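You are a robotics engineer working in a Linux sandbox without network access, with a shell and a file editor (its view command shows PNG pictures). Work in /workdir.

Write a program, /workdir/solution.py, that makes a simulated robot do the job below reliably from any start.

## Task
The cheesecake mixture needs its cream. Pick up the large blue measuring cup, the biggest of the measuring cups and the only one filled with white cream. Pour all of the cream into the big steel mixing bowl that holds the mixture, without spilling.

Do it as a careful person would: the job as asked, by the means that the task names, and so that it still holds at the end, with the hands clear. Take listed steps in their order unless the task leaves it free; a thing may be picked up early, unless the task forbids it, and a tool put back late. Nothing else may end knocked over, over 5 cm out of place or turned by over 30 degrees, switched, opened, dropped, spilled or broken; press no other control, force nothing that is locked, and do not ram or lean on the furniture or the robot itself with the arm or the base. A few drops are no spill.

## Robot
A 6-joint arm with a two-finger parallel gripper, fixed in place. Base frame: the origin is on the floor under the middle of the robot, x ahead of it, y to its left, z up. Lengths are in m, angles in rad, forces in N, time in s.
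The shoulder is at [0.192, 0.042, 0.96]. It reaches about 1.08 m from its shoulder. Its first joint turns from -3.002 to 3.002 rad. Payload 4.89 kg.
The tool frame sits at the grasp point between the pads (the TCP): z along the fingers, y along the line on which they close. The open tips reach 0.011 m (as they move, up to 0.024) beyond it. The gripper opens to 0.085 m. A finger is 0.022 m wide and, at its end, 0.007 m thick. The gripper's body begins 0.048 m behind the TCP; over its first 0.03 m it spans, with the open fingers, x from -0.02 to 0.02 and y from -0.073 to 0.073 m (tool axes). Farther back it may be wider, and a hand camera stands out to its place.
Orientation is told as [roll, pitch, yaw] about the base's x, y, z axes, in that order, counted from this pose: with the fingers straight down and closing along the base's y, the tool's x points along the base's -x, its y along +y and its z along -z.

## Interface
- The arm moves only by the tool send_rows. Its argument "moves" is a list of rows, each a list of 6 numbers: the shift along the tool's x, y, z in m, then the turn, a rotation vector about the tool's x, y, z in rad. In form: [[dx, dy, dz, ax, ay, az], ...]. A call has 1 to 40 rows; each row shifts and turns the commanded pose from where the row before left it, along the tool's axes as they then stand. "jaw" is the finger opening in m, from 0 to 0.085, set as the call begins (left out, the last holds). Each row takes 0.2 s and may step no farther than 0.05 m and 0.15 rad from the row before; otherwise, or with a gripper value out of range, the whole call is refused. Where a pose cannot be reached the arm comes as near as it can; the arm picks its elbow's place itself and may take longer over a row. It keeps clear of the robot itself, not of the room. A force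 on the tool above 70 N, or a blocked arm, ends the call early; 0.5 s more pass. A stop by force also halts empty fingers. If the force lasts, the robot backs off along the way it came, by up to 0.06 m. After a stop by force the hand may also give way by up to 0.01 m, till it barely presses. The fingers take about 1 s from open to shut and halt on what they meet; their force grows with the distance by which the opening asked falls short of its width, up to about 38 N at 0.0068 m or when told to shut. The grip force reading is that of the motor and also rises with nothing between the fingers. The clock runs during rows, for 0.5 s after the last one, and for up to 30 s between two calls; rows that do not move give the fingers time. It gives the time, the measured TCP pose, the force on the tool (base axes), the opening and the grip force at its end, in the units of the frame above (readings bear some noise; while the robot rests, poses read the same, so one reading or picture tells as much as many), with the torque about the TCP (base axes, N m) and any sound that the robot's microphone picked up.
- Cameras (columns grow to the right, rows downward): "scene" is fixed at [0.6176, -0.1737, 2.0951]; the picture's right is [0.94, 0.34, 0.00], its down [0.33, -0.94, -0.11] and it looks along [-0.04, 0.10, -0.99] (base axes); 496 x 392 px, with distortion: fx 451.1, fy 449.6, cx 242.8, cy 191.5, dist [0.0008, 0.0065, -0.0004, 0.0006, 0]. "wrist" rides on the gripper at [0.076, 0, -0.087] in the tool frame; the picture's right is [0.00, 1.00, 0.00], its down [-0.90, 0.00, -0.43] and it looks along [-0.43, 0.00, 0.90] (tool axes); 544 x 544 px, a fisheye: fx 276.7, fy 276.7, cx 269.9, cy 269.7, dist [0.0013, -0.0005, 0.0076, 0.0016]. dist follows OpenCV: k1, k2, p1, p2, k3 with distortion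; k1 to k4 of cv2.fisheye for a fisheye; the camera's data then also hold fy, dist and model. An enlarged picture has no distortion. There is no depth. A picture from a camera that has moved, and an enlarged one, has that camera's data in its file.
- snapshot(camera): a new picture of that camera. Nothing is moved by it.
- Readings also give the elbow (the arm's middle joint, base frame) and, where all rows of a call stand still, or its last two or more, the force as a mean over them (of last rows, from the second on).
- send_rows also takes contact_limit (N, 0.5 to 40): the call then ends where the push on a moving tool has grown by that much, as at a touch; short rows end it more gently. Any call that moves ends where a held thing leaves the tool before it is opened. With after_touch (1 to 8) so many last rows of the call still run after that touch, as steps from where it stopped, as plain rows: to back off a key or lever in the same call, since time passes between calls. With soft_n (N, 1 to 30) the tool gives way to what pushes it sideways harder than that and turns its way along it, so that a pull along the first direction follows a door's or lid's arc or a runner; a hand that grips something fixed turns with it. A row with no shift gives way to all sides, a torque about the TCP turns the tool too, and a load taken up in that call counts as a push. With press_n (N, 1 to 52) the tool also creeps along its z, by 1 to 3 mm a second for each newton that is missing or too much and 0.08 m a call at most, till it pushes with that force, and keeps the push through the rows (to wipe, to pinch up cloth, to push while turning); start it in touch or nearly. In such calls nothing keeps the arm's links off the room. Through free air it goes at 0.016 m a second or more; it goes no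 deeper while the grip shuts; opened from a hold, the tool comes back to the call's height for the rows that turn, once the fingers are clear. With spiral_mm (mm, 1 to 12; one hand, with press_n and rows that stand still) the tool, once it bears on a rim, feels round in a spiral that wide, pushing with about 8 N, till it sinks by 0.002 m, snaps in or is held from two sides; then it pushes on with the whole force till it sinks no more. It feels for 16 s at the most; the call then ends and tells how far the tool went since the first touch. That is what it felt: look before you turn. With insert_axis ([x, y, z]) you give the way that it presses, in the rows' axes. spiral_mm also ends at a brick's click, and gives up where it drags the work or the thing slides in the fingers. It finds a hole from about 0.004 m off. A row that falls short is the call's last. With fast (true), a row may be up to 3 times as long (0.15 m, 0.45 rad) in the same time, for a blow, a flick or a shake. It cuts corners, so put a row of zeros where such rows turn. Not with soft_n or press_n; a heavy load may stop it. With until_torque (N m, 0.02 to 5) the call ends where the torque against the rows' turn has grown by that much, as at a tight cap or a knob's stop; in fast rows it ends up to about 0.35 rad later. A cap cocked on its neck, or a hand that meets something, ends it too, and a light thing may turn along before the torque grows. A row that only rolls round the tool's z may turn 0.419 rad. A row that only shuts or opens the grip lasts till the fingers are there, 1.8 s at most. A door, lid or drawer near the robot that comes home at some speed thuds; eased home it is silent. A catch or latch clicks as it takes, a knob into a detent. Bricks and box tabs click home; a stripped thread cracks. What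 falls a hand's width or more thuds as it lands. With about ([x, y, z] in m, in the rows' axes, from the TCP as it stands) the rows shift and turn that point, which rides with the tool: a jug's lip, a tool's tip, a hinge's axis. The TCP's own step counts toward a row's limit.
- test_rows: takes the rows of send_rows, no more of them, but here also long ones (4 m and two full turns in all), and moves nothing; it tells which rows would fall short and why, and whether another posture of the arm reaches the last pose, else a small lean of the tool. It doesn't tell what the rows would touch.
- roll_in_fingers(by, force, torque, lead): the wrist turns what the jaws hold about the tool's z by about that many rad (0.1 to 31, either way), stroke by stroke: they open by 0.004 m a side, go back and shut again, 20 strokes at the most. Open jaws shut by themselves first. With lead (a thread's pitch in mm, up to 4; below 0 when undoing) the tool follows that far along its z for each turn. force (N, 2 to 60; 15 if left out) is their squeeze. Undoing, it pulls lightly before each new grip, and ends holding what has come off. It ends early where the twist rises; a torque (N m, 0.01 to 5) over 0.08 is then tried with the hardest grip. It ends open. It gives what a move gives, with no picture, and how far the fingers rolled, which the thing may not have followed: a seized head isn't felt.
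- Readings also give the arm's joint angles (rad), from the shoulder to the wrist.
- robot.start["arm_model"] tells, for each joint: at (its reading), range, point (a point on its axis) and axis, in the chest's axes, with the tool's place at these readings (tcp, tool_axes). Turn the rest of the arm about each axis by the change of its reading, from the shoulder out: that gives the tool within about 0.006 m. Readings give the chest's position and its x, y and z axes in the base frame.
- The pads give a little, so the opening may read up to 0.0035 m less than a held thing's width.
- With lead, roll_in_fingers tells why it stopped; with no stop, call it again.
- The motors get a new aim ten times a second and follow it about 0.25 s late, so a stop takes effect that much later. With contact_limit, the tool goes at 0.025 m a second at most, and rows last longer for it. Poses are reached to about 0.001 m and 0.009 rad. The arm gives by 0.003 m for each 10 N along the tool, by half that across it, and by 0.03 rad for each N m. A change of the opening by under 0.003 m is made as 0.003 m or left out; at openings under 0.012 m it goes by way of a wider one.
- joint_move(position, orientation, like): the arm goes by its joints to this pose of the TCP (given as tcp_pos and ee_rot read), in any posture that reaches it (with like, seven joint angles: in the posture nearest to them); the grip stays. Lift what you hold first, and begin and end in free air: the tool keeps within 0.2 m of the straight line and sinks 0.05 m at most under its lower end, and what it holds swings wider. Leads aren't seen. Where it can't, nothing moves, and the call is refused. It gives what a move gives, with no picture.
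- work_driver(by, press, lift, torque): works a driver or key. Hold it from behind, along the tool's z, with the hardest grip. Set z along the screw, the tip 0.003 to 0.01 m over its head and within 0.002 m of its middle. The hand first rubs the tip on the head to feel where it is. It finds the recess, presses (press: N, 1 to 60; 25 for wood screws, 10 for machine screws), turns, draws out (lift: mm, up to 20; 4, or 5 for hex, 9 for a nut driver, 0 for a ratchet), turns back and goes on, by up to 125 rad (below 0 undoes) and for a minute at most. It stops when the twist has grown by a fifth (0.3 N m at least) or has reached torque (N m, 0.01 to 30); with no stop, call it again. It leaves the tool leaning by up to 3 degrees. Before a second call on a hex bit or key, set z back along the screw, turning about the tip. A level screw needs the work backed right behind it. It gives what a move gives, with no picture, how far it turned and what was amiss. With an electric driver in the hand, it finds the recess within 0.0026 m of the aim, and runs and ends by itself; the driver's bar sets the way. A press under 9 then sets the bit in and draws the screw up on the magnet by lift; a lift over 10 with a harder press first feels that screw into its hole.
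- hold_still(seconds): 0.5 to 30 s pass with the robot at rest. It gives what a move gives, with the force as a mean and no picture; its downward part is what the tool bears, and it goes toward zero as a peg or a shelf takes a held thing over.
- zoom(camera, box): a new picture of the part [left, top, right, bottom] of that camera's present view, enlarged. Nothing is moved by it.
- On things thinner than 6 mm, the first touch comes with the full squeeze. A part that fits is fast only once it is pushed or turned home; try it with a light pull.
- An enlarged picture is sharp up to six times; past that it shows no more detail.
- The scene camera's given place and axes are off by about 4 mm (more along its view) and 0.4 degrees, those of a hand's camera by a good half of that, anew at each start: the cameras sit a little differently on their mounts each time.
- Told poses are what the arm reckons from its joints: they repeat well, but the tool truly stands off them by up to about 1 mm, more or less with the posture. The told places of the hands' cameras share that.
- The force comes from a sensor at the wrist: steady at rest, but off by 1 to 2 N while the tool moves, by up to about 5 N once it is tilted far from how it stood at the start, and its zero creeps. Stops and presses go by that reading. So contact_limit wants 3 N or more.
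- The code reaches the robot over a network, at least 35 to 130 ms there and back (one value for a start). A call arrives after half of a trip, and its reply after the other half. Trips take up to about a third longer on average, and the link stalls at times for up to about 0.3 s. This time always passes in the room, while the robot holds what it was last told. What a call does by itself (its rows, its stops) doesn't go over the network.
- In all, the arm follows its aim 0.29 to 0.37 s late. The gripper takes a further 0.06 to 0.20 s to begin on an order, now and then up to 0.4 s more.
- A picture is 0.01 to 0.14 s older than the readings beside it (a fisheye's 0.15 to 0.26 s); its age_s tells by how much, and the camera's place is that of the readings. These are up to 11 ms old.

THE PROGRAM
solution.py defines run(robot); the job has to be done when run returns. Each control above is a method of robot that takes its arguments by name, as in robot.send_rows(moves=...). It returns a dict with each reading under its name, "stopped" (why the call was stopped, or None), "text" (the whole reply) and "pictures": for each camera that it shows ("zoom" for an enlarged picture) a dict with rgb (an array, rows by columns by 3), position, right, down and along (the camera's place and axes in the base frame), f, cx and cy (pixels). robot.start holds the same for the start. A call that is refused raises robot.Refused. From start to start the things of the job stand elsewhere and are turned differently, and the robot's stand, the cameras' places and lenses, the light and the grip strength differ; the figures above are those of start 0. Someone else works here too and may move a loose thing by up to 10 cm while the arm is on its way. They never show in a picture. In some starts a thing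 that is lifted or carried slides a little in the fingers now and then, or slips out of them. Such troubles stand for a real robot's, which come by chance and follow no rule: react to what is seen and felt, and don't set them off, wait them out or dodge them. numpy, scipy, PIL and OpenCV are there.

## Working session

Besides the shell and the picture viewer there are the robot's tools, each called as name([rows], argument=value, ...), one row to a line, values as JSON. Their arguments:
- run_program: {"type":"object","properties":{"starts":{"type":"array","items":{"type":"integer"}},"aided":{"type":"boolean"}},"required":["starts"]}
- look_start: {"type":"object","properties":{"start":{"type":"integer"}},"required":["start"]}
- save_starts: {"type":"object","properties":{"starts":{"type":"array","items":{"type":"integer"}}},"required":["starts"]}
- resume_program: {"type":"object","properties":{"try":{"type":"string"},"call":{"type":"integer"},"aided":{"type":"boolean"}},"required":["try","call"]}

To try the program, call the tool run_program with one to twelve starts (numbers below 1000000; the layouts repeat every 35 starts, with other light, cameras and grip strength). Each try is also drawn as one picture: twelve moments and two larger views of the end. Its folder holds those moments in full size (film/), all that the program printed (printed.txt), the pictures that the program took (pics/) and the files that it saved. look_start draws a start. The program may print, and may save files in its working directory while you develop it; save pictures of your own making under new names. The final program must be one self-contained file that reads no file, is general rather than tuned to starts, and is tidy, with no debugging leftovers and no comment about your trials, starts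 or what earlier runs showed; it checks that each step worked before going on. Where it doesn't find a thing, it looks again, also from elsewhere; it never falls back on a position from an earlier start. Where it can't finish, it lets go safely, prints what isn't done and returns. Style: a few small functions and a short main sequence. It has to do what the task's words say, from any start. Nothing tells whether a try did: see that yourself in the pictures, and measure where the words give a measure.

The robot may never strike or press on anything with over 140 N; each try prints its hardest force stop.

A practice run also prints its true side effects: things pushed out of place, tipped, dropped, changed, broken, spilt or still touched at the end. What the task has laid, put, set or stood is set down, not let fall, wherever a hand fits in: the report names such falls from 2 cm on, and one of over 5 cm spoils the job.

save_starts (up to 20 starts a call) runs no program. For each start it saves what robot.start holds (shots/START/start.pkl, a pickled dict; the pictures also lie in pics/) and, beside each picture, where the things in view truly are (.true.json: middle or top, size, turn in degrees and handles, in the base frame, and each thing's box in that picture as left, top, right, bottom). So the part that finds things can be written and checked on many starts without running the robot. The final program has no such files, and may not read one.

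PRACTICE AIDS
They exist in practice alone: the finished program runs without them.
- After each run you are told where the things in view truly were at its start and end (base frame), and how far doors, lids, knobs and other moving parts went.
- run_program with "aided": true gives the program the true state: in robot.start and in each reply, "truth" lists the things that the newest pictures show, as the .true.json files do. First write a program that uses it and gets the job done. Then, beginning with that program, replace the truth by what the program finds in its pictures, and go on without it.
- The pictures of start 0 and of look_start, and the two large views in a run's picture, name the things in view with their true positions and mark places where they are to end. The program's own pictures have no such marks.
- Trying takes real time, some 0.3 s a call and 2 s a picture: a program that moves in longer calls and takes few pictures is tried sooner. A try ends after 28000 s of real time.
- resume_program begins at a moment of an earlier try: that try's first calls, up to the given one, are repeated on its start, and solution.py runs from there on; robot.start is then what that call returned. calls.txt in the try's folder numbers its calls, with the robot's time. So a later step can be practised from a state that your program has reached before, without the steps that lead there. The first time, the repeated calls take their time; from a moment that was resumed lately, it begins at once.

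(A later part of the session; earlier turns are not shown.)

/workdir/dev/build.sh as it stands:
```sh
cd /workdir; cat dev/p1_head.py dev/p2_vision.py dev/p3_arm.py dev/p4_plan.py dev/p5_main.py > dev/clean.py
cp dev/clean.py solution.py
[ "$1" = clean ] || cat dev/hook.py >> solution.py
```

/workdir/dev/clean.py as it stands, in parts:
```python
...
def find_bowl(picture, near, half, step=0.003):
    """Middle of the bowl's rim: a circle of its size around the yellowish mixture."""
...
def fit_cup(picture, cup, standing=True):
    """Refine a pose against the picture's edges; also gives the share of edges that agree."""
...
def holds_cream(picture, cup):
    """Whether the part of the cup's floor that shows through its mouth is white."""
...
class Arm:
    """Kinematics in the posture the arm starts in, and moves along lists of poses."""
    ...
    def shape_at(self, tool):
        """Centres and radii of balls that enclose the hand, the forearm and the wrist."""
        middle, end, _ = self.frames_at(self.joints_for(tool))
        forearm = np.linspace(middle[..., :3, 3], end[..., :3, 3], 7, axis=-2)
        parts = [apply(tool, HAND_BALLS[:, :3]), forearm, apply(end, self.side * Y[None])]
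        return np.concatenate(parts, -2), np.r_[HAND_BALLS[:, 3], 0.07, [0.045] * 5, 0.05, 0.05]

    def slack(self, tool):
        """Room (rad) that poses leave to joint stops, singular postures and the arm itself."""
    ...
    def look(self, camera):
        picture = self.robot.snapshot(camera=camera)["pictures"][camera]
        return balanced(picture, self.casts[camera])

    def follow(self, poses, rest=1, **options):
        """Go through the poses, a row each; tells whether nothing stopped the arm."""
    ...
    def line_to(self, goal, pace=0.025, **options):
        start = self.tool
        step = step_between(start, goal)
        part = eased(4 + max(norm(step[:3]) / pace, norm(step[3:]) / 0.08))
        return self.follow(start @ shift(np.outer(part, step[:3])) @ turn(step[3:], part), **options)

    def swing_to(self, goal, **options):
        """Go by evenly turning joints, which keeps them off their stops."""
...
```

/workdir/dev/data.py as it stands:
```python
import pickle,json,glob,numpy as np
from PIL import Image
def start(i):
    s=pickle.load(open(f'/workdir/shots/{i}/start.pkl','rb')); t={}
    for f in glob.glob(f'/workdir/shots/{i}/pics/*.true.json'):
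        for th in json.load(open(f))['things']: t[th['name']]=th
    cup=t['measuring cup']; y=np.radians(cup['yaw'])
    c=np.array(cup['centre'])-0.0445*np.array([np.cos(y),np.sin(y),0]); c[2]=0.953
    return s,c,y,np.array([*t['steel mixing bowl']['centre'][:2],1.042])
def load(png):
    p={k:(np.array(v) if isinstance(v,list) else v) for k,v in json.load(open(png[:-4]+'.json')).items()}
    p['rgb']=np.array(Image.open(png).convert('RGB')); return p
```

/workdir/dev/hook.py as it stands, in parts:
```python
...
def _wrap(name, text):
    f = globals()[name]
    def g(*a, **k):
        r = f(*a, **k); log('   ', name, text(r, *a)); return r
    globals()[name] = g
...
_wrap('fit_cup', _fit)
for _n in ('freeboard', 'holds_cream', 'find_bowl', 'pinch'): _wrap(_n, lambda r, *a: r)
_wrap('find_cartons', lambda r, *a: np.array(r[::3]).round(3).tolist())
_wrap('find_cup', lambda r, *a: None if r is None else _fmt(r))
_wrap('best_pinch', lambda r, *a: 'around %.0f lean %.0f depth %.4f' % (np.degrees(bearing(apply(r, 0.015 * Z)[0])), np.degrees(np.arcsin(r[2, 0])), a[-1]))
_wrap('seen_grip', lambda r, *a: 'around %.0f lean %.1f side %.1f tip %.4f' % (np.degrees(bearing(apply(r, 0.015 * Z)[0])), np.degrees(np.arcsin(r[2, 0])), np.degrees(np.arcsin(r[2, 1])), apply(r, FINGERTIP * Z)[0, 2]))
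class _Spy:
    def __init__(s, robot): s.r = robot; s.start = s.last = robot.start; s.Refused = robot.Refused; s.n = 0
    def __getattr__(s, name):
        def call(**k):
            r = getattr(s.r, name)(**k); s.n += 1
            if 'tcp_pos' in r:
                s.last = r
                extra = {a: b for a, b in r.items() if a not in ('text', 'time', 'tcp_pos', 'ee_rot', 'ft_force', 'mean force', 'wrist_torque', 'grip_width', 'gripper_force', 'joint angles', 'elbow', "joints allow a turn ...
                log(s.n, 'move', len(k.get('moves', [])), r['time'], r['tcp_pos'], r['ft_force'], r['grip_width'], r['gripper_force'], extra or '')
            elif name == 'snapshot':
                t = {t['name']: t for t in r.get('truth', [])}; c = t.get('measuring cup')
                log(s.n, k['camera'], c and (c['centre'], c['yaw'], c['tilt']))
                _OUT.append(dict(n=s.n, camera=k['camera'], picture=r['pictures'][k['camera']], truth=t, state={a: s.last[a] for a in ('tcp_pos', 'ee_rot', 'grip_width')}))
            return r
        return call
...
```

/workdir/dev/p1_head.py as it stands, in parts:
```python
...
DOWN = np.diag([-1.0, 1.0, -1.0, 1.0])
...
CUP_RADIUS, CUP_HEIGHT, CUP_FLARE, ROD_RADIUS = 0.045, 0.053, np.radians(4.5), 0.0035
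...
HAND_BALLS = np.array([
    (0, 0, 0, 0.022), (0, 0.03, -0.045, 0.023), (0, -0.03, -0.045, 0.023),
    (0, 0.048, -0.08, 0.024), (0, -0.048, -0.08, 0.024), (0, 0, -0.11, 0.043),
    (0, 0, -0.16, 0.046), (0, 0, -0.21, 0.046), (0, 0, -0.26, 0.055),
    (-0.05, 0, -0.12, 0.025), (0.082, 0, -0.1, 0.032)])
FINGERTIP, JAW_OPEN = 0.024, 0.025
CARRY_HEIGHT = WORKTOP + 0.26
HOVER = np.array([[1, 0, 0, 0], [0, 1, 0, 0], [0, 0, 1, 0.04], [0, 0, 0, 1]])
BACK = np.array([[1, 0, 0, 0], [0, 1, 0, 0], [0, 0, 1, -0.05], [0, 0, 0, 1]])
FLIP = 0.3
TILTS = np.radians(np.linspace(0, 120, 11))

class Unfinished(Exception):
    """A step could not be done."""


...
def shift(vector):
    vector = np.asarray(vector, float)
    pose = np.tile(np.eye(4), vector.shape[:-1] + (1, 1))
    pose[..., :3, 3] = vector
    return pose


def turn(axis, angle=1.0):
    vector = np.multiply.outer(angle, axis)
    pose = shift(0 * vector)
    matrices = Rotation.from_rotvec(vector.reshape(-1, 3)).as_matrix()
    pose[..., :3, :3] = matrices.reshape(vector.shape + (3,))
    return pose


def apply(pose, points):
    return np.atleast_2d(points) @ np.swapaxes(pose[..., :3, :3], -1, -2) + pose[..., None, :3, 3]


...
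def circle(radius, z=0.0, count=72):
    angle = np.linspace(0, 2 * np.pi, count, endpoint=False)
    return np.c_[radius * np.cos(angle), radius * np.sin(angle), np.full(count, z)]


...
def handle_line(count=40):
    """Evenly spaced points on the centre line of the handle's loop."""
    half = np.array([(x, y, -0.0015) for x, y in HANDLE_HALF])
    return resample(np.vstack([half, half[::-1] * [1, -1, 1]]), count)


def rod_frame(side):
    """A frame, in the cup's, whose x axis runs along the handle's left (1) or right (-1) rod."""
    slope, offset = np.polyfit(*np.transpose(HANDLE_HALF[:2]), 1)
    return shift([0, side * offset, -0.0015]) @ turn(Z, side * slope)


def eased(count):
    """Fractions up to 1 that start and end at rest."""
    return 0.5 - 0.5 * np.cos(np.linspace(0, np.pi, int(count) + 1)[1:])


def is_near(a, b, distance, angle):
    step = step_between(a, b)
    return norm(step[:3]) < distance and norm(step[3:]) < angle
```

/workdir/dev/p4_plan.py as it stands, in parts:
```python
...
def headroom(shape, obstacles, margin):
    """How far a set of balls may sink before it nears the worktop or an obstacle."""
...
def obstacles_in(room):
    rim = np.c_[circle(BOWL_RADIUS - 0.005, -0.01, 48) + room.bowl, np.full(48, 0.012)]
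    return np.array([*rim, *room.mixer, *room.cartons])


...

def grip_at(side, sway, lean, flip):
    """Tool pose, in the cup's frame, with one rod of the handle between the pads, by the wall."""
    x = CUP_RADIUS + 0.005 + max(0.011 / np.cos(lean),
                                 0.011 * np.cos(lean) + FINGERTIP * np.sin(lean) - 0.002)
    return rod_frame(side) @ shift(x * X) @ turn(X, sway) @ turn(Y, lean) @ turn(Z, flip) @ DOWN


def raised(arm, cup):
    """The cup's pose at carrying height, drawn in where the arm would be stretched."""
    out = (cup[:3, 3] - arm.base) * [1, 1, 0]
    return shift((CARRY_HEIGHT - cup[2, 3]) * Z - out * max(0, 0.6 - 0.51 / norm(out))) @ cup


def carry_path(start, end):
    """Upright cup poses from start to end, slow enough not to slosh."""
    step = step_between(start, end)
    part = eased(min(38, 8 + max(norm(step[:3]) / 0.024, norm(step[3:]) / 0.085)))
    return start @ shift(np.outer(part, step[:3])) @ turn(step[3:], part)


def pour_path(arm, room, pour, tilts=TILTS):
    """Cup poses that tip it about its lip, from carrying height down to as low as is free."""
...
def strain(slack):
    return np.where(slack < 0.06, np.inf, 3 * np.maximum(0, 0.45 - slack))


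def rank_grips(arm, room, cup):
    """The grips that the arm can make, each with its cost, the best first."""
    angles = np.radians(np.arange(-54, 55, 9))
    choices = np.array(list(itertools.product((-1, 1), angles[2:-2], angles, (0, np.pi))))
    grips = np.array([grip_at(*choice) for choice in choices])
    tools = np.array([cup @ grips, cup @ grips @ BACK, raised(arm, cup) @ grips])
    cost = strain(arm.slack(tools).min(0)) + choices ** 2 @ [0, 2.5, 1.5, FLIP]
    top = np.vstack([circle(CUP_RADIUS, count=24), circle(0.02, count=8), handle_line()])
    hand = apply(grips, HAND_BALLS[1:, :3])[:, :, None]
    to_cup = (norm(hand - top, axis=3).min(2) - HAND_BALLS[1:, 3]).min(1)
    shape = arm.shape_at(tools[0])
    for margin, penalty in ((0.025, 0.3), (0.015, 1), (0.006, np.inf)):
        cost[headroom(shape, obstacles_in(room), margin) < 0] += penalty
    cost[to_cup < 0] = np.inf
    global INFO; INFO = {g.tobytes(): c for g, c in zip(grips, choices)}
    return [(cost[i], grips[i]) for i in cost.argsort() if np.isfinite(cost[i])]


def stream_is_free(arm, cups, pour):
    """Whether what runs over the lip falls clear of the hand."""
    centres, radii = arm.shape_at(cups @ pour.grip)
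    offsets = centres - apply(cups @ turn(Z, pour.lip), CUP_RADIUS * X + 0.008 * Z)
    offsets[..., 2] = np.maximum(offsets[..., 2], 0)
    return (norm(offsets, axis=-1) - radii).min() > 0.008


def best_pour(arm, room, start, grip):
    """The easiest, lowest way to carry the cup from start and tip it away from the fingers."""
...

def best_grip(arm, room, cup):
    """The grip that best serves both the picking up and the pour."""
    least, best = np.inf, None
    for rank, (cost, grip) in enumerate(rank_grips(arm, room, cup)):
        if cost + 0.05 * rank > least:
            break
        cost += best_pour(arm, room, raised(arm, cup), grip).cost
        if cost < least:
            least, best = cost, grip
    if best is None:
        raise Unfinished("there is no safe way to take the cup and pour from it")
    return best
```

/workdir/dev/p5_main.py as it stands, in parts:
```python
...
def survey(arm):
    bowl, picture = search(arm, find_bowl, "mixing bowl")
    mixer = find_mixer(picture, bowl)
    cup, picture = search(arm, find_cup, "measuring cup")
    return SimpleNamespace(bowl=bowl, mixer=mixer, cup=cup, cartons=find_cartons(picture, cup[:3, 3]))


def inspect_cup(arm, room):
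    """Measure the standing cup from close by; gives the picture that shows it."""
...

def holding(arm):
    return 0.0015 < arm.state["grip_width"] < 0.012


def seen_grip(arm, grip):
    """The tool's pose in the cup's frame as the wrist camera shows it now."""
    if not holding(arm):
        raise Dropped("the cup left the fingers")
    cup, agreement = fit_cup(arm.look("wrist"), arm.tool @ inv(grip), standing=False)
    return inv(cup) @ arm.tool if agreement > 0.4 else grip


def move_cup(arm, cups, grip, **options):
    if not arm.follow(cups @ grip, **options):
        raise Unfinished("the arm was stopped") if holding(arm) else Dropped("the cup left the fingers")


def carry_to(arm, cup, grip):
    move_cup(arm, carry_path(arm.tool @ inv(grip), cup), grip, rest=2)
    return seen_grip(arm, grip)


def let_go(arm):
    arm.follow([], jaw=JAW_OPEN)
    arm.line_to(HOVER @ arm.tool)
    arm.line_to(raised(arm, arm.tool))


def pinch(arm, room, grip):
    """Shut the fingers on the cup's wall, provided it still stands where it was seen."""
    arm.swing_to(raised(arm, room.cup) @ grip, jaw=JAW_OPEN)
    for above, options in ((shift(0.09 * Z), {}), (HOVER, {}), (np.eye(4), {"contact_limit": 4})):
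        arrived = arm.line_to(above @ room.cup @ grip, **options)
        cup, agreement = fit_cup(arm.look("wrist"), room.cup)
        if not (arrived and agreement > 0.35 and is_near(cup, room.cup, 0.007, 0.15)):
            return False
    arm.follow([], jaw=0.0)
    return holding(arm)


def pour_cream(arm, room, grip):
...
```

View /tmp/a.png

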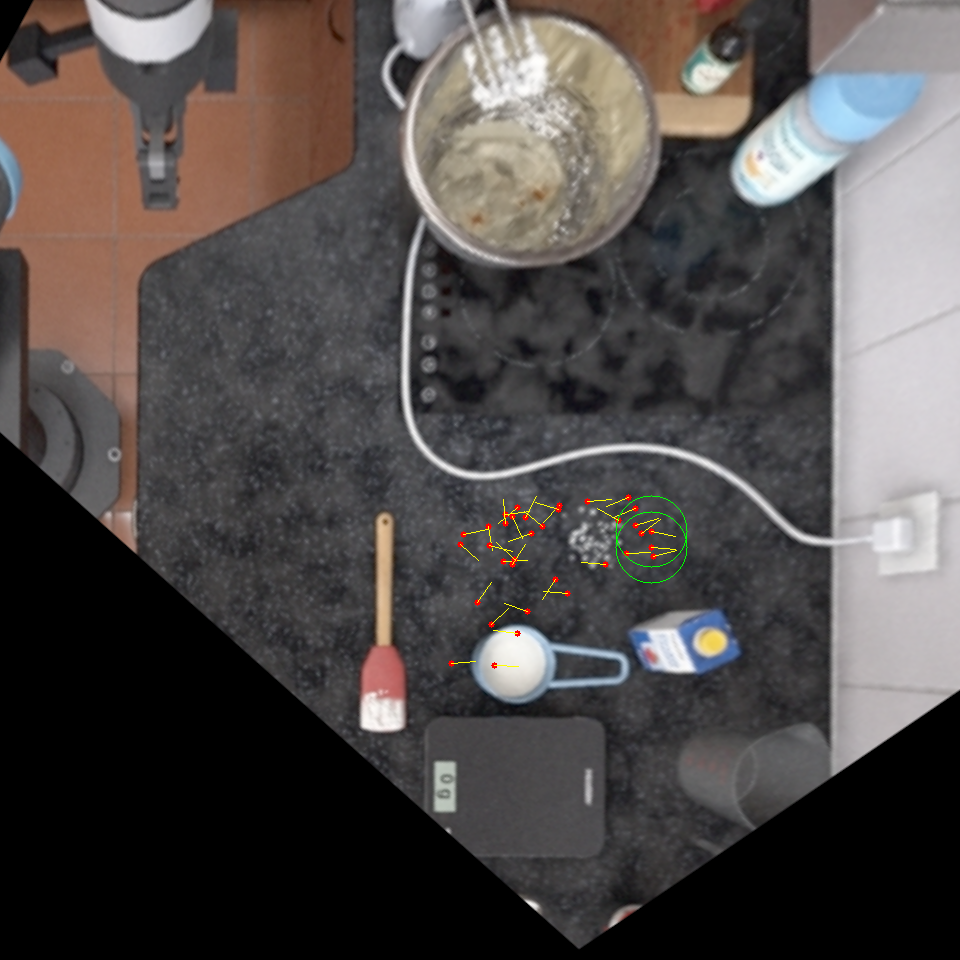

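```bash
cd /workdir; python3 - <<'EOF'
s=open('dev/p1_head.py').read()
s=s.replace("FLIP = 0.3\n","").replace("[0, 0, 1, -0.05]","[0, 0, 1, -0.06]")
s=s.replace('''    """A step could not be done."""
''','''    """The job cannot be done."""


class Setback(Exception):
    """A step went wrong and may be tried again."""
''')
open('dev/p1_head.py','w').write(s)
s=open('dev/p4_plan.py').read()
a=s.index('def grip_at'); b=s.index('def raised')
s=s[:a]+'''def handle_grips():
    """Costs and tool poses, in the cup's frame, with a rod of the handle between the pads."""
    for side, sway, lean in itertools.product((-1, 1), LEANS[2:-2], LEANS[2:]):
        ahead = max(0.011 / np.cos(lean), 0.011 * np.cos(lean) + FINGERTIP * np.sin(lean) - 0.002)
        by_wall = rod_frame(side) @ shift((CUP_RADIUS + 0.005 + ahead) * X)
        yield 2.5 * sway ** 2 + 1.5 * lean ** 2, by_wall @ turn(X, sway) @ turn(Y, lean) @ DOWN


def rim_grips():
    """Costs and tool poses, in the cup's frame, that pinch its wall above the cream."""
    for around, lean, side in itertools.product(np.radians(range(70, 291, 10)), LEANS, (-1, 1)):
        wall = turn(Z, around) @ shift([CUP_RADIUS - 0.001, 0, -0.005]) @ turn(Y, CUP_FLARE)
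        beyond = (0.012 - 0.011 * abs(np.sin(lean))) / np.cos(lean)
        yield 2.5 * lean ** 2, (wall @ turn(X, lean) @ turn(Z, side * np.pi / 2) @ DOWN
                                @ shift((beyond - FINGERTIP) * Z))


'''+s[b:]
a=s.index('def rank_grips'); b=s.index('def stream_is_free')
s=s[:a]+'''def rank_grips(arm, room, choices, cups):
    """The grips that the arm can make at all these cup poses, with their costs, the best first."""
    cost, grips = map(np.array, zip(*choices))
    top = np.vstack([circle(CUP_RADIUS, count=24), circle(0.02, count=8), handle_line()])
    hand = apply(grips, HAND_BALLS[1:, :3])[:, :, None]
    cost[(norm(hand - top, axis=3).min(2) < HAND_BALLS[1:, 3]).any(1)] = np.inf
    for cup in cups:
        tools = np.array([cup @ grips, cup @ grips @ BACK, raised(arm, cup) @ grips])
        cost += strain(arm.slack(tools).min(0))
        for margin, penalty in ((0.025, 0.3), (0.015, 1), (0.006, np.inf)):
            cost[headroom(arm.shape_at(tools[0]), obstacles_in(room), margin) < 0] += penalty
    return [(cost[i], grips[i]) for i in cost.argsort() if np.isfinite(cost[i])]


'''+s[b:]
a=s.index('def best_grip')
s=s[:a]+'''def best_grip(arm, room):
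    """The grip on the handle that best serves the picking up and the pour, if there is one."""
    least, best = np.inf, None
    for rank, (cost, grip) in enumerate(rank_grips(arm, room, handle_grips(), [room.cup])):
        if cost + 0.05 * rank > least:
            break
        cost += best_pour(arm, room, raised(arm, room.cup), grip).cost
        if cost < least:
            least, best = cost, grip
    return best


'''
open('dev/p4_plan.py','w').write(s)

s=open('dev/p5_main.py').read()
s=s[:s.index('def holding')]+'''def holding(arm):
    return 0.0015 < arm.state["grip_width"] < 0.012


def seen_grip(arm, grip):
    """The tool's pose in the cup's frame as the wrist camera shows it now."""
    fit_cup(arm.look("wrist"), arm.tool @ inv(grip), standing=False)
    return grip


def take_hold(arm, room, grip):
    """Shut the fingers on the cup, provided that it still stands where it was seen."""
    tool = room.cup @ grip
    if not (arm.swing_to(raised(arm, room.cup) @ grip, jaw=JAW_OPEN) and arm.line_to(tool @ BACK)):
        raise Setback("the arm was stopped on its way to the cup")
    cup, agreement = fit_cup(arm.look("wrist"), room.cup)
    if agreement < 0.15 or not is_near(cup, room.cup, 0.015, 0.3):
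        raise Setback("the cup is no longer where it was seen")
    if not arm.line_to(tool, contact_limit=4):
        raise Setback("the fingers met something")
    arm.follow([], jaw=0.0)
    room.grip = grip
    if not holding(arm):
        raise Setback("the fingers missed the cup")


def move_cup(arm, room, cups, **options):
    arrived = arm.follow(cups @ room.grip, **options)
    if not (arrived and holding(arm)):
        raise Setback("the arm was stopped" if holding(arm) else "the cup left the fingers")


def carry_to(arm, room, cup):
    move_cup(arm, room, carry_path(arm.tool @ inv(room.grip), cup), rest=2)
    room.grip = seen_grip(arm, room.grip)


def let_go(arm):
    arm.follow([], jaw=JAW_OPEN)
    if arm.tool[2, 3] < CARRY_HEIGHT - 0.05:
        arm.line_to(arm.tool @ BACK)
        arm.line_to(raised(arm, arm.tool))


def set_down(arm, room):
    arm.line_to(shift(-0.01 * Z) @ room.cup @ room.grip, contact_limit=3)
    let_go(arm)


def move_aside(arm, room, place):
    """Shift the cup a short way over the worktop by its rim."""
    grips = rank_grips(arm, room, rim_grips(), [room.cup, place])
    if not grips:
        raise Unfinished("the cup is out of reach")
    take_hold(arm, room, grips[0][1])
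    for cup in (room.cup, place):
        move_cup(arm, room, carry_path(arm.tool @ inv(room.grip), shift(0.01 * Z) @ cup))
    room.cup = place
    set_down(arm, room)


def pour_cream(arm, room):
    for _ in range(3):
        pour = best_pour(arm, room, arm.tool @ inv(room.grip), room.grip)
        if np.isinf(pour.cost):
            raise Setback("there is no safe way to pour with this grip")
        carry_to(arm, room, pour_path(arm, room, pour)[0])
        bowl = find_bowl(arm.look("scene"), room.bowl, 0.35)
        if bowl is None or norm(bowl - room.bowl) < 0.012:
            break
        room.bowl = bowl
    pour.grip = room.grip
    cups = pour_path(arm, room, pour, eased(70) * TILTS[-1])
    arm.line_to(cups[0] @ room.grip)
    move_cup(arm, room, cups, rest=10)
    seen_grip(arm, room.grip)
    arm.follow([], rest=15)
    seen_grip(arm, room.grip)
    move_cup(arm, room, cups[::-2])
    room.grip = seen_grip(arm, room.grip)


def put_back(arm, room):
    carry_to(arm, room, raised(arm, room.cup))
    carry_to(arm, room, HOVER @ room.cup)
    set_down(arm, room)


def run(robot):
    arm = Arm(robot)
    home = arm.tool
    room = survey(arm)
    poured, place = False, None
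    for _ in range(6):
        try:
            picture = inspect_cup(arm, room)
            holds_cream(picture, room.cup)
            if poured:
                if place is not None:
                    move_aside(arm, room, place)
                break
            grip = best_grip(arm, room)
            if grip is None:
                place = room.cup
                move_aside(arm, room, shift((arm.base - room.cup[:3, 3]) * [0.14, 0.14, 0]) @ room.cup)
                continue
            take_hold(arm, room, grip)
            room.grip = seen_grip(arm, room.grip)
            carry_to(arm, room, HOVER @ room.cup)
            carry_to(arm, room, raised(arm, room.cup))
            pour_cream(arm, room)
            poured = True
            put_back(arm, room)
        except Setback as trouble:
            print(trouble)
            put_back(arm, room) if holding(arm) else let_go(arm)
        except Unfinished as trouble:
            print(trouble)
            break
    arm.swing_to(home)
'''
open('dev/p5_main.py','w').write(s)
s=open('dev/hook.py').read()
s=s.replace("('freeboard', 'holds_cream', 'find_bowl', 'pinch')","('holds_cream', 'find_bowl')")
a=s.index("_wrap('best_pinch'"); b=s.index('class _Spy')
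s=s[:a]+'''def _g(r):
    if r is None: return None
    f = inv(rod_frame(np.sign(r[1, 3]))) @ r @ DOWN
    return 'side %d sway,lean,yaw %s at %s' % (np.sign(r[1, 3]), np.degrees(Rotation.from_matrix(f[:3, :3]).as_euler('XYZ')).round(1), (f[:3, 3] * 1e3).round(1))
_wrap('best_grip', lambda r, *a: _g(r))
_wrap('seen_grip', lambda r, *a: _g(r))
'''+s[b:]
s=s.replace("r['gripper_force'], extra or '')","r['gripper_force'], extra or '', r['wrist_torque'])")
open('dev/hook.py','w').write(s)
EOF
sh dev/build.sh
```

```text
(no output)
```

run_program(starts=[25,4,10,13,24,31,22,3], aided=true)

```text
start 25: the program crashed; ended at 10 s after 4 calls; force stops 0; side effects: none; picture: runs/013_start25/film.png
truly, at the start (base frame, m): measuring cup middle [1.082, -0.234, 0.928], turned -4.0 degrees; steel mixing bowl middle [0.823, 0.204, 0.973], turned -90.0 degrees
truly, at the end (base frame, m): measuring cup middle [1.082, -0.234, 0.928], turned -4.0 degrees; steel mixing bowl middle [0.823, 0.204, 0.973], turned -90.0 degrees; lid middle [1.03, -0.35, 1.031], turned -65.0 degrees; double cream carton middle [1.03, -0.35, 0.966], turned -65.0 degrees; mixer plug middle [1.238, -0.23, 1.03], turned -90.0 degrees; mixer cord middle [0.88, -0.016, 0.909]; measuring jug middle [1.1, -0.52, 0.972], turned -110.0 degrees; silicone spatula middle [0.69, -0.33, 0.906], turned -90.0 degrees; kitchen scale middle [0.85, -0.53, 0.909], turned -90.0 degrees
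Traceback (most recent call last):
  File "solution.py", line 739, in run
    try: _run(_Spy(robot))
         ~~~~^^^^^^^^^^^^^
  File "solution.py", line 678, in run
    grip = best_grip(arm, room)
  File "solution.py", line 707, in g
    r = f(*a, **k); log('   ', name, text(r, *a)); return r
  File "solution.py", line 520, in best_grip
    for rank, (cost, grip) in enumerate(rank_grips(arm, room, handle_grips(), [room.cup])):
                                        ~~~~~~~~~~^^^^^^^^^^^^^^^^^^^^^^^^^^^^^^^^^^^^^^^
  File "solution.py", line 478, in rank_grips
    cost, grips = map(np.array, zip(*choices))
                                ~~~^^^^^^^^^^
  File "solution.py", line 432, in handle_grips
    for side, sway, lean in itertools.product((-1, 1), LEANS[2:-2], LEANS[2:]):
                                                       ^^^^^
NameError: name 'LEANS' is not defined

start 4: the program crashed; ended at 9 s after 4 calls; force stops 0; side effects: none; picture: runs/013_start4/film.png
truly, at the start (base frame, m): measuring cup middle [1.002, -0.169, 0.928], turned 5.0 degrees; steel mixing bowl middle [0.823, 0.204, 0.973], turned -90.0 degrees
truly, at the end (base frame, m): measuring cup middle [1.002, -0.169, 0.928], turned 5.0 degrees; steel mixing bowl middle [0.823, 0.204, 0.973], turned -90.0 degrees; lid middle [1.03, -0.35, 1.031], turned -65.0 degrees; double cream carton middle [1.03, -0.35, 0.966], turned -65.0 degrees; mixer cord middle [0.88, -0.016, 0.909]; mixer plug middle [1.238, -0.23, 1.03], turned -90.0 degrees; hob power key middle [0.744, -0.045, 0.903], slid to -0.0 (shut 0.0, open 0.002); hob plus key middle [0.744, -0.008, 0.903], slid to -0.0 (shut 0.0, open 0.002); hob minus key middle [0.744, 0.02, 0.903], slid to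 -0.0 (shut 0.0, open 0.002); back right ring key middle [0.744, 0.057, 0.903], slid to -0.0 (shut 0.0, open 0.002); silicone spatula middle [0.69, -0.33, 0.906], turned -90.0 degrees; front right ring key middle [0.744, 0.083, 0.903], slid to -0.0 (shut 0.0, open 0.002); back left ring key middle [0.744, 0.109, 0.903], slid to -0.0 (shut 0.0, open 0.002); measuring jug middle [1.1, -0.52, 0.972], turned -110.0 degrees; kitchen scale middle [0.85, -0.53, 0.909], turned -90.0 degrees
truly, parts that move: hob power key slides from 0 (shut) to 2 (open) mm: -0 at the start, -0 to -0 on the way, -0 at the end; hob plus key slides from 0 (shut) to 2 (open) mm: -0 at the start, -0 to -0 on the way, -0 at the end; hob minus key slides from 0 (shut) to 2 (open) mm: -0 at the start, -0 to -0 on the way, -0 at the end; back right ring key slides from 0 (shut) to 2 (open) mm: -0 at the start, -0 to -0 on the way, -0 at the end; front right ring key slides from 0 (shut) to 2 (open) mm: -0 at the start, -0 to -0 on the way, -0 at the end; back left ring key slides from 0 (shut) to 2 (open) mm: -0 at the start, -0 to -0 on the way, -0 at the end
Traceback (most recent call last):
  File "solution.py", line 739, in run
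    try: _run(_Spy(robot))
         ~~~~^^^^^^^^^^^^^
  File "solution.py", line 678, in run
    grip = best_grip(arm, room)
  File "solution.py", line 707, in g
    r = f(*a, **k); log('   ', name, text(r, *a)); return r
  File "solution.py", line 520, in best_grip
    for rank, (cost, grip) in enumerate(rank_grips(arm, room, handle_grips(), [room.cup])):
                                        ~~~~~~~~~~^^^^^^^^^^^^^^^^^^^^^^^^^^^^^^^^^^^^^^^
  File "solution.py", line 478, in rank_grips
    cost, grips = map(np.array, zip(*choices))
                                ~~~^^^^^^^^^^
  File "solution.py", line 432, in handle_grips
    for side, sway, lean in itertools.product((-1, 1), LEANS[2:-2], LEANS[2:]):
                                                       ^^^^^
NameError: name 'LEANS' is not defined

start 10: the program crashed; ended at 8 s after 4 calls; force stops 0; side effects: none; picture: runs/013_start10/film.png
truly, at the start (base frame, m): measuring cup middle [0.833, -0.215, 0.928], turned 138.0 degrees; steel mixing bowl middle [0.823, 0.204, 0.973], turned -90.0 degrees
truly, at the end (base frame, m): measuring cup middle [0.833, -0.215, 0.928], turned 138.0 degrees; steel mixing bowl middle [0.823, 0.204, 0.973], turned -90.0 degrees; lid middle [1.03, -0.35, 1.031], turned -65.0 degrees; double cream carton middle [1.03, -0.35, 0.966], turned -65.0 degrees; silicone spatula middle [0.69, -0.33, 0.906], turned -90.0 degrees; mixer cord middle [0.88, -0.016, 0.909]; hob power key middle [0.744, -0.045, 0.903], slid to -0.0 (shut 0.0, open 0.002); hob plus key middle [0.744, -0.008, 0.903], slid to -0.0 (shut 0.0, open 0.002); kitchen scale middle [0.85, -0.53, 0.909], turned -90.0 degrees; hob minus key middle [0.744, 0.02, 0.903], slid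 to -0.0 (shut 0.0, open 0.002); back right ring key middle [0.744, 0.057, 0.903], slid to -0.0 (shut 0.0, open 0.002); mixer plug middle [1.238, -0.23, 1.03], turned -90.0 degrees; measuring jug middle [1.1, -0.52, 0.972], turned -110.0 degrees; kitchen scale tare button middle [0.764, -0.585, 0.919], slid to -0.0 (shut 0.0, open 0.002); front right ring key middle [0.744, 0.083, 0.903], slid to -0.0 (shut 0.0, open 0.002); back left ring key middle [0.744, 0.109, 0.903], slid to -0.0 (shut 0.0, open 0.002)
truly, parts that move: hob power key slides from 0 (shut) to 2 (open) mm: -0 at the start, -0 to -0 on the way, -0 at the end; hob plus key slides from 0 (shut) to 2 (open) mm: -0 at the start, -0 to -0 on the way, -0 at the end; hob minus key slides from 0 (shut) to 2 (open) mm: -0 at the start, -0 to -0 on the way, -0 at the end; back right ring key slides from 0 (shut) to 2 (open) mm: -0 at the start, -0 to -0 on the way, -0 at the end; kitchen scale tare button slides from 0 (shut) to 2 (open) mm: -0 at the start, -0 to -0 on the way, -0 at the end; top baking drawer slides from 0 (shut) to 380 (open) mm: 0 at the start, 0 to 0 on the way, 0 at the end; front right ring key slides from 0 (shut) to 2 (open) mm: -0 at the start, -0 to -0 on the way, -0 at the end; back left ring key slides from 0 (shut) to 2 (open) mm: -0 at the start, -0 to -0 on the way, -0 at the end
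Traceback (most recent call last):
  File "solution.py", line 739, in run
    try: _run(_Spy(robot))
         ~~~~^^^^^^^^^^^^^
  File "solution.py", line 678, in run
    grip = best_grip(arm, room)
  File "solution.py", line 707, in g
    r = f(*a, **k); log('   ', name, text(r, *a)); return r
  File "solution.py", line 520, in best_grip
    for rank, (cost, grip) in enumerate(rank_grips(arm, room, handle_grips(), [room.cup])):
                                        ~~~~~~~~~~^^^^^^^^^^^^^^^^^^^^^^^^^^^^^^^^^^^^^^^
  File "solution.py", line 478, in rank_grips
    cost, grips = map(np.array, zip(*choices))
                                ~~~^^^^^^^^^^
  File "solution.py", line 432, in handle_grips
    for side, sway, lean in itertools.product((-1, 1), LEANS[2:-2], LEANS[2:]):
                                                       ^^^^^
NameError: name 'LEANS' is not defined

start 13: the program crashed; ended at 10 s after 4 calls; force stops 0; side effects: none; picture: runs/013_start13/film.png
truly, at the start (base frame, m): measuring cup middle [0.892, -0.21, 0.928], turned -133.0 degrees; steel mixing bowl middle [0.823, 0.204, 0.973], turned -90.0 degrees
truly, at the end (base frame, m): measuring cup middle [0.892, -0.21, 0.928], turned -133.0 degrees; steel mixing bowl middle [0.823, 0.204, 0.973], turned -90.0 degrees; lid middle [1.03, -0.35, 1.031], turned -65.0 degrees; double cream carton middle [1.03, -0.35, 0.966], turned -65.0 degrees; mixer cord middle [0.88, -0.016, 0.909]; hob power key middle [0.744, -0.045, 0.903], slid to -0.0 (shut 0.0, open 0.002); hob plus key middle [0.744, -0.008, 0.903], slid to -0.0 (shut 0.0, open 0.002); hob minus key middle [0.744, 0.02, 0.903], slid to -0.0 (shut 0.0, open 0.002); mixer plug middle [1.238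, -0.23, 1.03], turned -90.0 degrees; silicone spatula middle [0.69, -0.33, 0.906], turned -90.0 degrees; back right ring key middle [0.744, 0.057, 0.903], slid to -0.0 (shut 0.0, open 0.002); front right ring key middle [0.744, 0.083, 0.903], slid to -0.0 (shut 0.0, open 0.002); back left ring key middle [0.744, 0.109, 0.903], slid to -0.0 (shut 0.0, open 0.002); kitchen scale middle [0.85, -0.53, 0.909], turned -90.0 degrees; measuring jug middle [1.1, -0.52, 0.972], turned -110.0 degrees; front left ring key middle [0.744, 0.135, 0.903], slid to -0.0 (shut 0.0, open 0.002)
truly, parts that move: hob power key slides from 0 (shut) to 2 (open) mm: -0 at the start, -0 to -0 on the way, -0 at the end; hob plus key slides from 0 (shut) to 2 (open) mm: -0 at the start, -0 to -0 on the way, -0 at the end; hob minus key slides from 0 (shut) to 2 (open) mm: -0 at the start, -0 to -0 on the way, -0 at the end; back right ring key slides from 0 (shut) to 2 (open) mm: -0 at the start, -0 to -0 on the way, -0 at the end; front right ring key slides from 0 (shut) to 2 (open) mm: -0 at the start, -0 to -0 on the way, -0 at the end; back left ring key slides from 0 (shut) to 2 (open) mm: -0 at the start, -0 to -0 on the way, -0 at the end; front left ring key slides from 0 (shut) to 2 (open) mm: -0 at the start, -0 to -0 on the way, -0 at the end
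Traceback (most recent call last):
  File "solution.py", line 739, in run
    try: _run(_Spy(robot))
         ~~~~^^^^^^^^^^^^^
  File "solution.py", line 678, in run
    grip = best_grip(arm, room)
  File "solution.py", line 707, in g
    r = f(*a, **k); log('   ', name, text(r, *a)); return r
  File "solution.py", line 520, in best_grip
    for rank, (cost, grip) in enumerate(rank_grips(arm, room, handle_grips(), [room.cup])):
                                        ~~~~~~~~~~^^^^^^^^^^^^^^^^^^^^^^^^^^^^^^^^^^^^^^^
  File "solution.py", line 478, in rank_grips
    cost, grips = map(np.array, zip(*choices))
                                ~~~^^^^^^^^^^
  File "solution.py", line 432, in handle_grips
    for side, sway, lean in itertools.product((-1, 1), LEANS[2:-2], LEANS[2:]):
                                                       ^^^^^
NameError: name 'LEANS' is not defined

start 24: the program crashed; ended at 8 s after 4 calls; force stops 0; side effects: none; picture: runs/013_start24/film.png
truly, at the start (base frame, m): measuring cup middle [0.907, -0.174, 0.928], turned 150.0 degrees; steel mixing bowl middle [0.773, 0.204, 0.973], turned -90.0 degrees; beater middle [0.706, 0.309, 1.057], turned 19.0 degrees; beater middle [0.74, 0.321, 1.057], turned 19.0 degrees; beater eject button middle [0.663, 0.485, 1.062], slid to -0.0 (shut 0.0, open 0.005)
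truly, at the end (base frame, m): measuring cup middle [0.907, -0.174, 0.928], turned 150.0 degrees; steel mixing bowl middle [0.773, 0.204, 0.973], turned -90.0 degrees; lid middle [0.98, -0.35, 1.031], turned -65.0 degrees; double cream carton middle [0.98, -0.35, 0.966], turned -65.0 degrees; mixer cord middle [0.83, -0.016, 0.909]; mixer plug middle [1.188, -0.23, 1.03], turned -90.0 degrees; hob power key middle [0.694, -0.045, 0.903], slid to -0.0 (shut 0.0, open 0.002); hob plus key middle [0.694, -0.008, 0.903], slid to -0.0 (shut 0.0, open 0.002); hob minus key middle [0.694, 0.02, 0.903], slid to -0.0 (shut 0.0, open 0.002); measuring jug middle [1.05, -0.52, 0.972], turned -110.0 degrees; silicone spatula middle [0.64, -0.33, 0.906], turned -90.0 degrees; back right ring key middle [0.694, 0.057, 0.903], slid to -0.0 (shut 0.0, open 0.002); front right ring key middle [0.694, 0.083, 0.903], slid to -0.0 (shut 0.0, open 0.002); kitchen scale middle [0.8, -0.53, 0.909], turned -90.0 degrees; back left ring key middle [0.694, 0.109, 0.903], slid to -0.0 (shut 0.0, open 0.002)
truly, parts that move: beater eject button slides from 0 (shut) to 5 (open) mm: -0 at the start, -0 to -0 on the way, -0 at the end; hob power key slides from 0 (shut) to 2 (open) mm: -0 at the start, -0 to -0 on the way, -0 at the end; hob plus key slides from 0 (shut) to 2 (open) mm: -0 at the start, -0 to -0 on the way, -0 at the end; hob minus key slides from 0 (shut) to 2 (open) mm: -0 at the start, -0 to -0 on the way, -0 at the end; back right ring key slides from 0 (shut) to 2 (open) mm: -0 at the start, -0 to -0 on the way, -0 at the end; front right ring key slides from 0 (shut) to 2 (open) mm: -0 at the start, -0 to -0 on the way, -0 at the end; back left ring key slides from 0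 (shut) to 2 (open) mm: -0 at the start, -0 to -0 on the way, -0 at the end
Traceback (most recent call last):
  File "solution.py", line 739, in run
    try: _run(_Spy(robot))
         ~~~~^^^^^^^^^^^^^
  File "solution.py", line 678, in run
    grip = best_grip(arm, room)
  File "solution.py", line 707, in g
    r = f(*a, **k); log('   ', name, text(r, *a)); return r
  File "solution.py", line 520, in best_grip
    for rank, (cost, grip) in enumerate(rank_grips(arm, room, handle_grips(), [room.cup])):
                                        ~~~~~~~~~~^^^^^^^^^^^^^^^^^^^^^^^^^^^^^^^^^^^^^^^
  File "solution.py", line 478, in rank_grips
    cost, grips = map(np.array, zip(*choices))
                                ~~~^^^^^^^^^^
  File "solution.py", line 432, in handle_grips
    for side, sway, lean in itertools.product((-1, 1), LEANS[2:-2], LEANS[2:]):
                                                       ^^^^^
NameError: name 'LEANS' is not defined

start 31: the program crashed; ended at 8 s after 4 calls; force stops 0; side effects: none; picture: runs/013_start31/film.png
truly, at the start (base frame, m): measuring cup middle [0.828, -0.27, 0.928], turned 163.0 degrees; steel mixing bowl middle [0.773, 0.104, 0.973], turned -90.0 degrees; cooker hood high fan button middle [0.717, -0.085, 1.63], slid to -0.0 (shut 0.0, open 0.002); cooker hood low fan button middle [0.717, -0.05, 1.63], slid to -0.0 (shut 0.0, open 0.002)
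truly, at the end (base frame, m): measuring cup middle [0.828, -0.27, 0.928], turned 163.0 degrees; steel mixing bowl middle [0.773, 0.104, 0.973], turned -90.0 degrees; lid middle [0.98, -0.45, 1.031], turned -65.0 degrees; mixer cord middle [0.83, -0.116, 0.909]; double cream carton middle [0.98, -0.45, 0.966], turned -65.0 degrees; hob power key middle [0.694, -0.145, 0.903], slid to -0.0 (shut 0.0, open 0.002); hob plus key middle [0.694, -0.108, 0.903], slid to -0.0 (shut 0.0, open 0.002); hob minus key middle [0.694, -0.08, 0.903], slid to -0.0 (shut 0.0, open 0.002); mixer plug middle [1.188, -0.33, 1.03], turned -90.0 degrees; back right ring key middle [0.694, -0.043, 0.903], slid to -0.0 (shut 0.0, open 0.002); silicone spatula middle [0.64, -0.43, 0.906], turned -90.0 degrees; front right ring key middle [0.694, -0.017, 0.903], slid to -0.0 (shut 0.0, open 0.002); back left ring key middle [0.694, 0.009, 0.903], slid to -0.0 (shut 0.0, open 0.002); front left ring key middle [0.694, 0.035, 0.903], slid to -0.0 (shut 0.0, open 0.002); kitchen scale middle [0.8, -0.63, 0.909], turned -90.0 degrees; measuring jug middle [1.05, -0.62, 0.972], turned -110.0 degrees
truly, parts that move: cooker hood high fan button slides from 0 (shut) to 2 (open) mm: -0 at the start, -0 to -0 on the way, -0 at the end; cooker hood low fan button slides from 0 (shut) to 2 (open) mm: -0 at the start, -0 to -0 on the way, -0 at the end; hob power key slides from 0 (shut) to 2 (open) mm: -0 at the start, -0 to -0 on the way, -0 at the end; hob plus key slides from 0 (shut) to 2 (open) mm: -0 at the start, -0 to -0 on the way, -0 at the end; hob minus key slides from 0 (shut) to 2 (open) mm: -0 at the start, -0 to -0 on the way, -0 at the end; back right ring key slides from 0 (shut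) to 2 (open) mm: -0 at the start, -0 to -0 on the way, -0 at the end; front right ring key slides from 0 (shut) to 2 (open) mm: -0 at the start, -0 to -0 on the way, -0 at the end; back left ring key slides from 0 (shut) to 2 (open) mm: -0 at the start, -0 to -0 on the way, -0 at the end
Traceback (most recent call last):
  File "solution.py", line 739, in run
    try: _run(_Spy(robot))
         ~~~~^^^^^^^^^^^^^
  File "solution.py", line 678, in run
    grip = best_grip(arm, room)
  File "solution.py", line 707, in g
    r = f(*a, **k); log('   ', name, text(r, *a)); return r
  File "solution.py", line 520, in best_grip
    for rank, (cost, grip) in enumerate(rank_grips(arm, room, handle_grips(), [room.cup])):
                                        ~~~~~~~~~~^^^^^^^^^^^^^^^^^^^^^^^^^^^^^^^^^^^^^^^
  File "solution.py", line 478, in rank_grips
    cost, grips = map(np.array, zip(*choices))
                                ~~~^^^^^^^^^^
  File "solution.py", line 432, in handle_grips
    for side, sway, lean in itertools.product((-1, 1), LEANS[2:-2], LEANS[2:]):
                                                       ^^^^^
NameError: name 'LEANS' is not defined

start 22: the program crashed; ended at 9 s after 4 calls; force stops 0; side effects: none; picture: runs/013_start22/film.png
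truly, at the start (base frame, m): measuring cup middle [0.835, -0.209, 0.928], turned -141.0 degrees; steel mixing bowl middle [0.823, 0.204, 0.973], turned -90.0 degrees
truly, at the end (base frame, m): measuring cup middle [0.835, -0.209, 0.928], turned -141.0 degrees; steel mixing bowl middle [0.823, 0.204, 0.973], turned -90.0 degrees; lid middle [1.03, -0.35, 1.031], turned -65.0 degrees; mixer cord middle [0.88, -0.016, 0.909]; double cream carton middle [1.03, -0.35, 0.966], turned -65.0 degrees; hob power key middle [0.744, -0.045, 0.903], slid to -0.0 (shut 0.0, open 0.002); hob plus key middle [0.744, -0.008, 0.903], slid to -0.0 (shut 0.0, open 0.002); hob minus key middle [0.744, 0.02, 0.903], slid to -0.0 (shut 0.0, open 0.002); silicone spatula middle [0.69, -0.33, 0.906], turned -90.0 degrees; back right ring key middle [0.744, 0.057, 0.903], slid to -0.0 (shut 0.0, open 0.002); front right ring key middle [0.744, 0.083, 0.903], slid to -0.0 (shut 0.0, open 0.002); mixer plug middle [1.238, -0.23, 1.03], turned -90.0 degrees; back left ring key middle [0.744, 0.109, 0.903], slid to -0.0 (shut 0.0, open 0.002); kitchen scale middle [0.85, -0.53, 0.909], turned -90.0 degrees; front left ring key middle [0.744, 0.135, 0.903], slid to -0.0 (shut 0.0, open 0.002); measuring jug middle [1.1, -0.52, 0.972], turned -110.0 degrees
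truly, parts that move: hob power key slides from 0 (shut) to 2 (open) mm: -0 at the start, -0 to -0 on the way, -0 at the end; hob plus key slides from 0 (shut) to 2 (open) mm: -0 at the start, -0 to -0 on the way, -0 at the end; hob minus key slides from 0 (shut) to 2 (open) mm: -0 at the start, -0 to -0 on the way, -0 at the end; back right ring key slides from 0 (shut) to 2 (open) mm: -0 at the start, -0 to -0 on the way, -0 at the end; front right ring key slides from 0 (shut) to 2 (open) mm: -0 at the start, -0 to -0 on the way, -0 at the end; back left ring key slides from 0 (shut) to 2 (open) mm: -0 at the start, -0 to -0 on the way, -0 at the end; front left ring key slides from 0 (shut) to 2 (open) mm: -0 at the start, -0 to -0 on the way, -0 at the end
Traceback (most recent call last):
  File "solution.py", line 739, in run
    try: _run(_Spy(robot))
         ~~~~^^^^^^^^^^^^^
  File "solution.py", line 678, in run
    grip = best_grip(arm, room)
  File "solution.py", line 707, in g
    r = f(*a, **k); log('   ', name, text(r, *a)); return r
  File "solution.py", line 520, in best_grip
    for rank, (cost, grip) in enumerate(rank_grips(arm, room, handle_grips(), [room.cup])):
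                                        ~~~~~~~~~~^^^^^^^^^^^^^^^^^^^^^^^^^^^^^^^^^^^^^^^
  File "solution.py", line 478, in rank_grips
    cost, grips = map(np.array, zip(*choices))
                                ~~~^^^^^^^^^^
  File "solution.py", line 432, in handle_grips
    for side, sway, lean in itertools.product((-1, 1), LEANS[2:-2], LEANS[2:]):
                                                       ^^^^^
NameError: name 'LEANS' is not defined

start 3: the program crashed; ended at 7 s after 4 calls; force stops 0; side effects: none; picture: runs/013_start3/film.png
truly, at the start (base frame, m): measuring cup middle [0.847, -0.295, 0.928], turned 4.0 degrees; steel mixing bowl middle [0.773, 0.154, 0.973], turned -90.0 degrees
truly, at the end (base frame, m): measuring cup middle [0.847, -0.295, 0.928], turned 4.0 degrees; steel mixing bowl middle [0.773, 0.154, 0.973], turned -90.0 degrees; lid middle [0.98, -0.4, 1.031], turned -65.0 degrees; double cream carton middle [0.98, -0.4, 0.966], turned -65.0 degrees; silicone spatula middle [0.64, -0.38, 0.906], turned -90.0 degrees; mixer cord middle [0.83, -0.066, 0.909]; hob power key middle [0.694, -0.095, 0.903], slid to -0.0 (shut 0.0, open 0.002); hob plus key middle [0.694, -0.058, 0.903], slid to -0.0 (shut 0.0, open 0.002); kitchen scale middle [0.8, -0.58, 0.909], turned -90.0 degrees; mixer plug middle [1.188, -0.28, 1.03], turned -90.0 degrees; hob minus key middle [0.694, -0.03, 0.903], slid to -0.0 (shut 0.0, open 0.002); measuring jug middle [1.05, -0.57, 0.972], turned -110.0 degrees; back right ring key middle [0.694, 0.007, 0.903], slid to -0.0 (shut 0.0, open 0.002); kitchen scale tare button middle [0.714, -0.635, 0.919], slid to -0.0 (shut 0.0, open 0.002); front right ring key middle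 [0.694, 0.033, 0.903], slid to -0.0 (shut 0.0, open 0.002); back left ring key middle [0.694, 0.059, 0.903], slid to -0.0 (shut 0.0, open 0.002)
truly, parts that move: hob power key slides from 0 (shut) to 2 (open) mm: -0 at the start, -0 to -0 on the way, -0 at the end; hob plus key slides from 0 (shut) to 2 (open) mm: -0 at the start, -0 to -0 on the way, -0 at the end; hob minus key slides from 0 (shut) to 2 (open) mm: -0 at the start, -0 to -0 on the way, -0 at the end; back right ring key slides from 0 (shut) to 2 (open) mm: -0 at the start, -0 to -0 on the way, -0 at the end; front right ring key slides from 0 (shut) to 2 (open) mm: -0 at the start, -0 to -0 on the way, -0 at the end; back left ring key slides from 0 (shut) to 2 (open) mm: -0 at the start, -0 to -0 on the way, -0 at the end; kitchen scale tare button slides from 0 (shut) to 2 (open) mm: -0 at the start, -0 to -0 on the way, -0 at the end
Traceback (most recent call last):
  File "solution.py", line 739, in run
    try: _run(_Spy(robot))
         ~~~~^^^^^^^^^^^^^
  File "solution.py", line 678, in run
    grip = best_grip(arm, room)
  File "solution.py", line 707, in g
    r = f(*a, **k); log('   ', name, text(r, *a)); return r
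  File "solution.py", line 520, in best_grip
    for rank, (cost, grip) in enumerate(rank_grips(arm, room, handle_grips(), [room.cup])):
                                        ~~~~~~~~~~^^^^^^^^^^^^^^^^^^^^^^^^^^^^^^^^^^^^^^^
  File "solution.py", line 478, in rank_grips
    cost, grips = map(np.array, zip(*choices))
                                ~~~^^^^^^^^^^
  File "solution.py", line 432, in handle_grips
    for side, sway, lean in itertools.product((-1, 1), LEANS[2:-2], LEANS[2:]):
                                                       ^^^^^
NameError: name 'LEANS' is not defined
```

```bash
cd /workdir; sed -i 's/^TILTS =/LEANS = np.radians(np.arange(-54, 55, 9))\nTILTS =/' dev/p1_head.py
cat > dev/dry.py <<'EOF'
"""Dry run of /workdir/solution.py against a kinematic mock: python3 dev/dry.py start [start...]"""
import sys,os,time; sys.path.insert(0,'/workdir/dev')
from data import *
os.chdir('/tmp')
class Mock:
    class Refused(Exception): pass
    def __init__(m,G,s,cup,fault=None):
        m.G=G; m.start=s; m.cup=cup; m.held=None; m.w=0.085; m.t=0; m.full=True; m.n=0; m.fault=fault or {}; m.lifts=0
        m.arm=G['Arm'](m); m.tool=m.arm.tool; m.minslack=9; m.top=0; m.maxtilt=0
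    def snapshot(m,camera): m.t+=0.3; return {'pictures':{camera:{**m.start['pictures'][camera],'cam':camera}}}
    def send_rows(m,moves,jaw=None,contact_limit=None):
        G=m.G; stop=None; m.n+=1; assert 1<=len(moves)<=40
        if jaw is not None:
            m.held=None; m.w=jaw
            if jaw<0.004: m.held=np.linalg.inv(m.tool)@m.cup; m.w=0.0062
        for k,r in enumerate(moves):
            assert type(r) is list and np.linalg.norm(r[:3])<=0.05 and np.linalg.norm(r[3:])<=0.15,r
            m.tool=m.tool@G['shift'](r[:3])@G['turn'](np.array(r[3:])); m.t+=0.2
            m.minslack=min(m.minslack,m.arm.slack(m.tool)); c,rad=m.arm.shape_at(m.tool); m.top=max(m.top,np.max((c[:,2]+rad)*(c[:,0]+rad>0.62)))
            if m.held is not None:
                m.cup=m.tool@m.held
                if m.cup[2,2]<-0.2: m.full=False
                if contact_limit and m.cup[2,3]<0.953: m.cup[2,3]=0.953; stop='touch'; break
            f=m.fault.get(m.n)
            if f and k==len(moves)//2:
                stop=f
                if f=='drop' and m.held is not None: m.held=None; m.w=0; m.cup=G['shift']([*m.cup[:2,3],0.953])@G['turn'](G['Z'],G['bearing'](m.cup[:3,0]))
                if f=='refuse': raise m.Refused('refused')
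                break
        m.t+=0.7
        from scipy.spatial.transform import Rotation as R
        return dict(time=m.t,tcp_pos=m.tool[:3,3].tolist(),ee_rot=R.from_matrix((m.tool@G['DOWN'])[:3,:3]).as_euler('xyz').tolist(),grip_width=m.w,gripper_force=0,ft_force=[0,0,0],wrist_torque=[0,0,0],stopped=stop)
def dry(i,fault=None,move=(0,0,0)):
    G={'__name__':'x'}; exec(compile(open('/workdir/solution.py').read(),'/workdir/solution.py','exec'),G)
    s,c,y,B=start(i); c=c+move; m=Mock(G,s,G['shift'](c)@G['turn'](G['Z'],y),fault); t=time.time()
    def stub(name,value):
        f=G.get(name)
        if f: G[name]=lambda *a,**k:(f(*a,**k),value(*a))[1]
    stub('fit_cup',lambda *a:(m.cup.copy(),0.9)); stub('holds_cream',lambda *a:m.full); stub('fit_held',lambda *a:(m.cup.copy(),0.9))
    G['find_cup']=lambda *a:m.cup.copy()
    G['run'](m)
    print(i,fault or '','calls',m.n,'t %.0f'%m.t,'full',m.full,'off %.3f'%np.linalg.norm(m.cup[:3,3]-c),'held',m.held is not None,'slack %.2f top %.2f cpu %.0f'%(m.minslack,m.top,time.time()-t))
if __name__=='__main__':
    for i in sys.argv[1:]: dry(int(i))
EOF
sh dev/build.sh; python3 -m pyflakes dev/clean.py; python3 dev/dry.py 25 29 4 10 13 24 31
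```

```text
25  calls 42 t 151 full False off 0.000 held False slack 0.28 top 1.59 cpu 5
29  calls 42 t 149 full False off 0.000 held False slack 0.28 top 1.63 cpu 5
4  calls 21 t 89 full False off 0.000 held False slack 0.40 top 1.59 cpu 4
10  calls 21 t 99 full False off 0.000 held False slack 0.16 top 1.63 cpu 9
13  calls 21 t 95 full False off 0.000 held False slack 0.39 top 1.58 cpu 5
24  calls 21 t 99 full False off 0.000 held False slack 0.13 top 1.58 cpu 9
31  calls 21 t 97 full False off 0.000 held False slack 0.16 top 1.62 cpu 9
python3.13: No module named pyflakes
```

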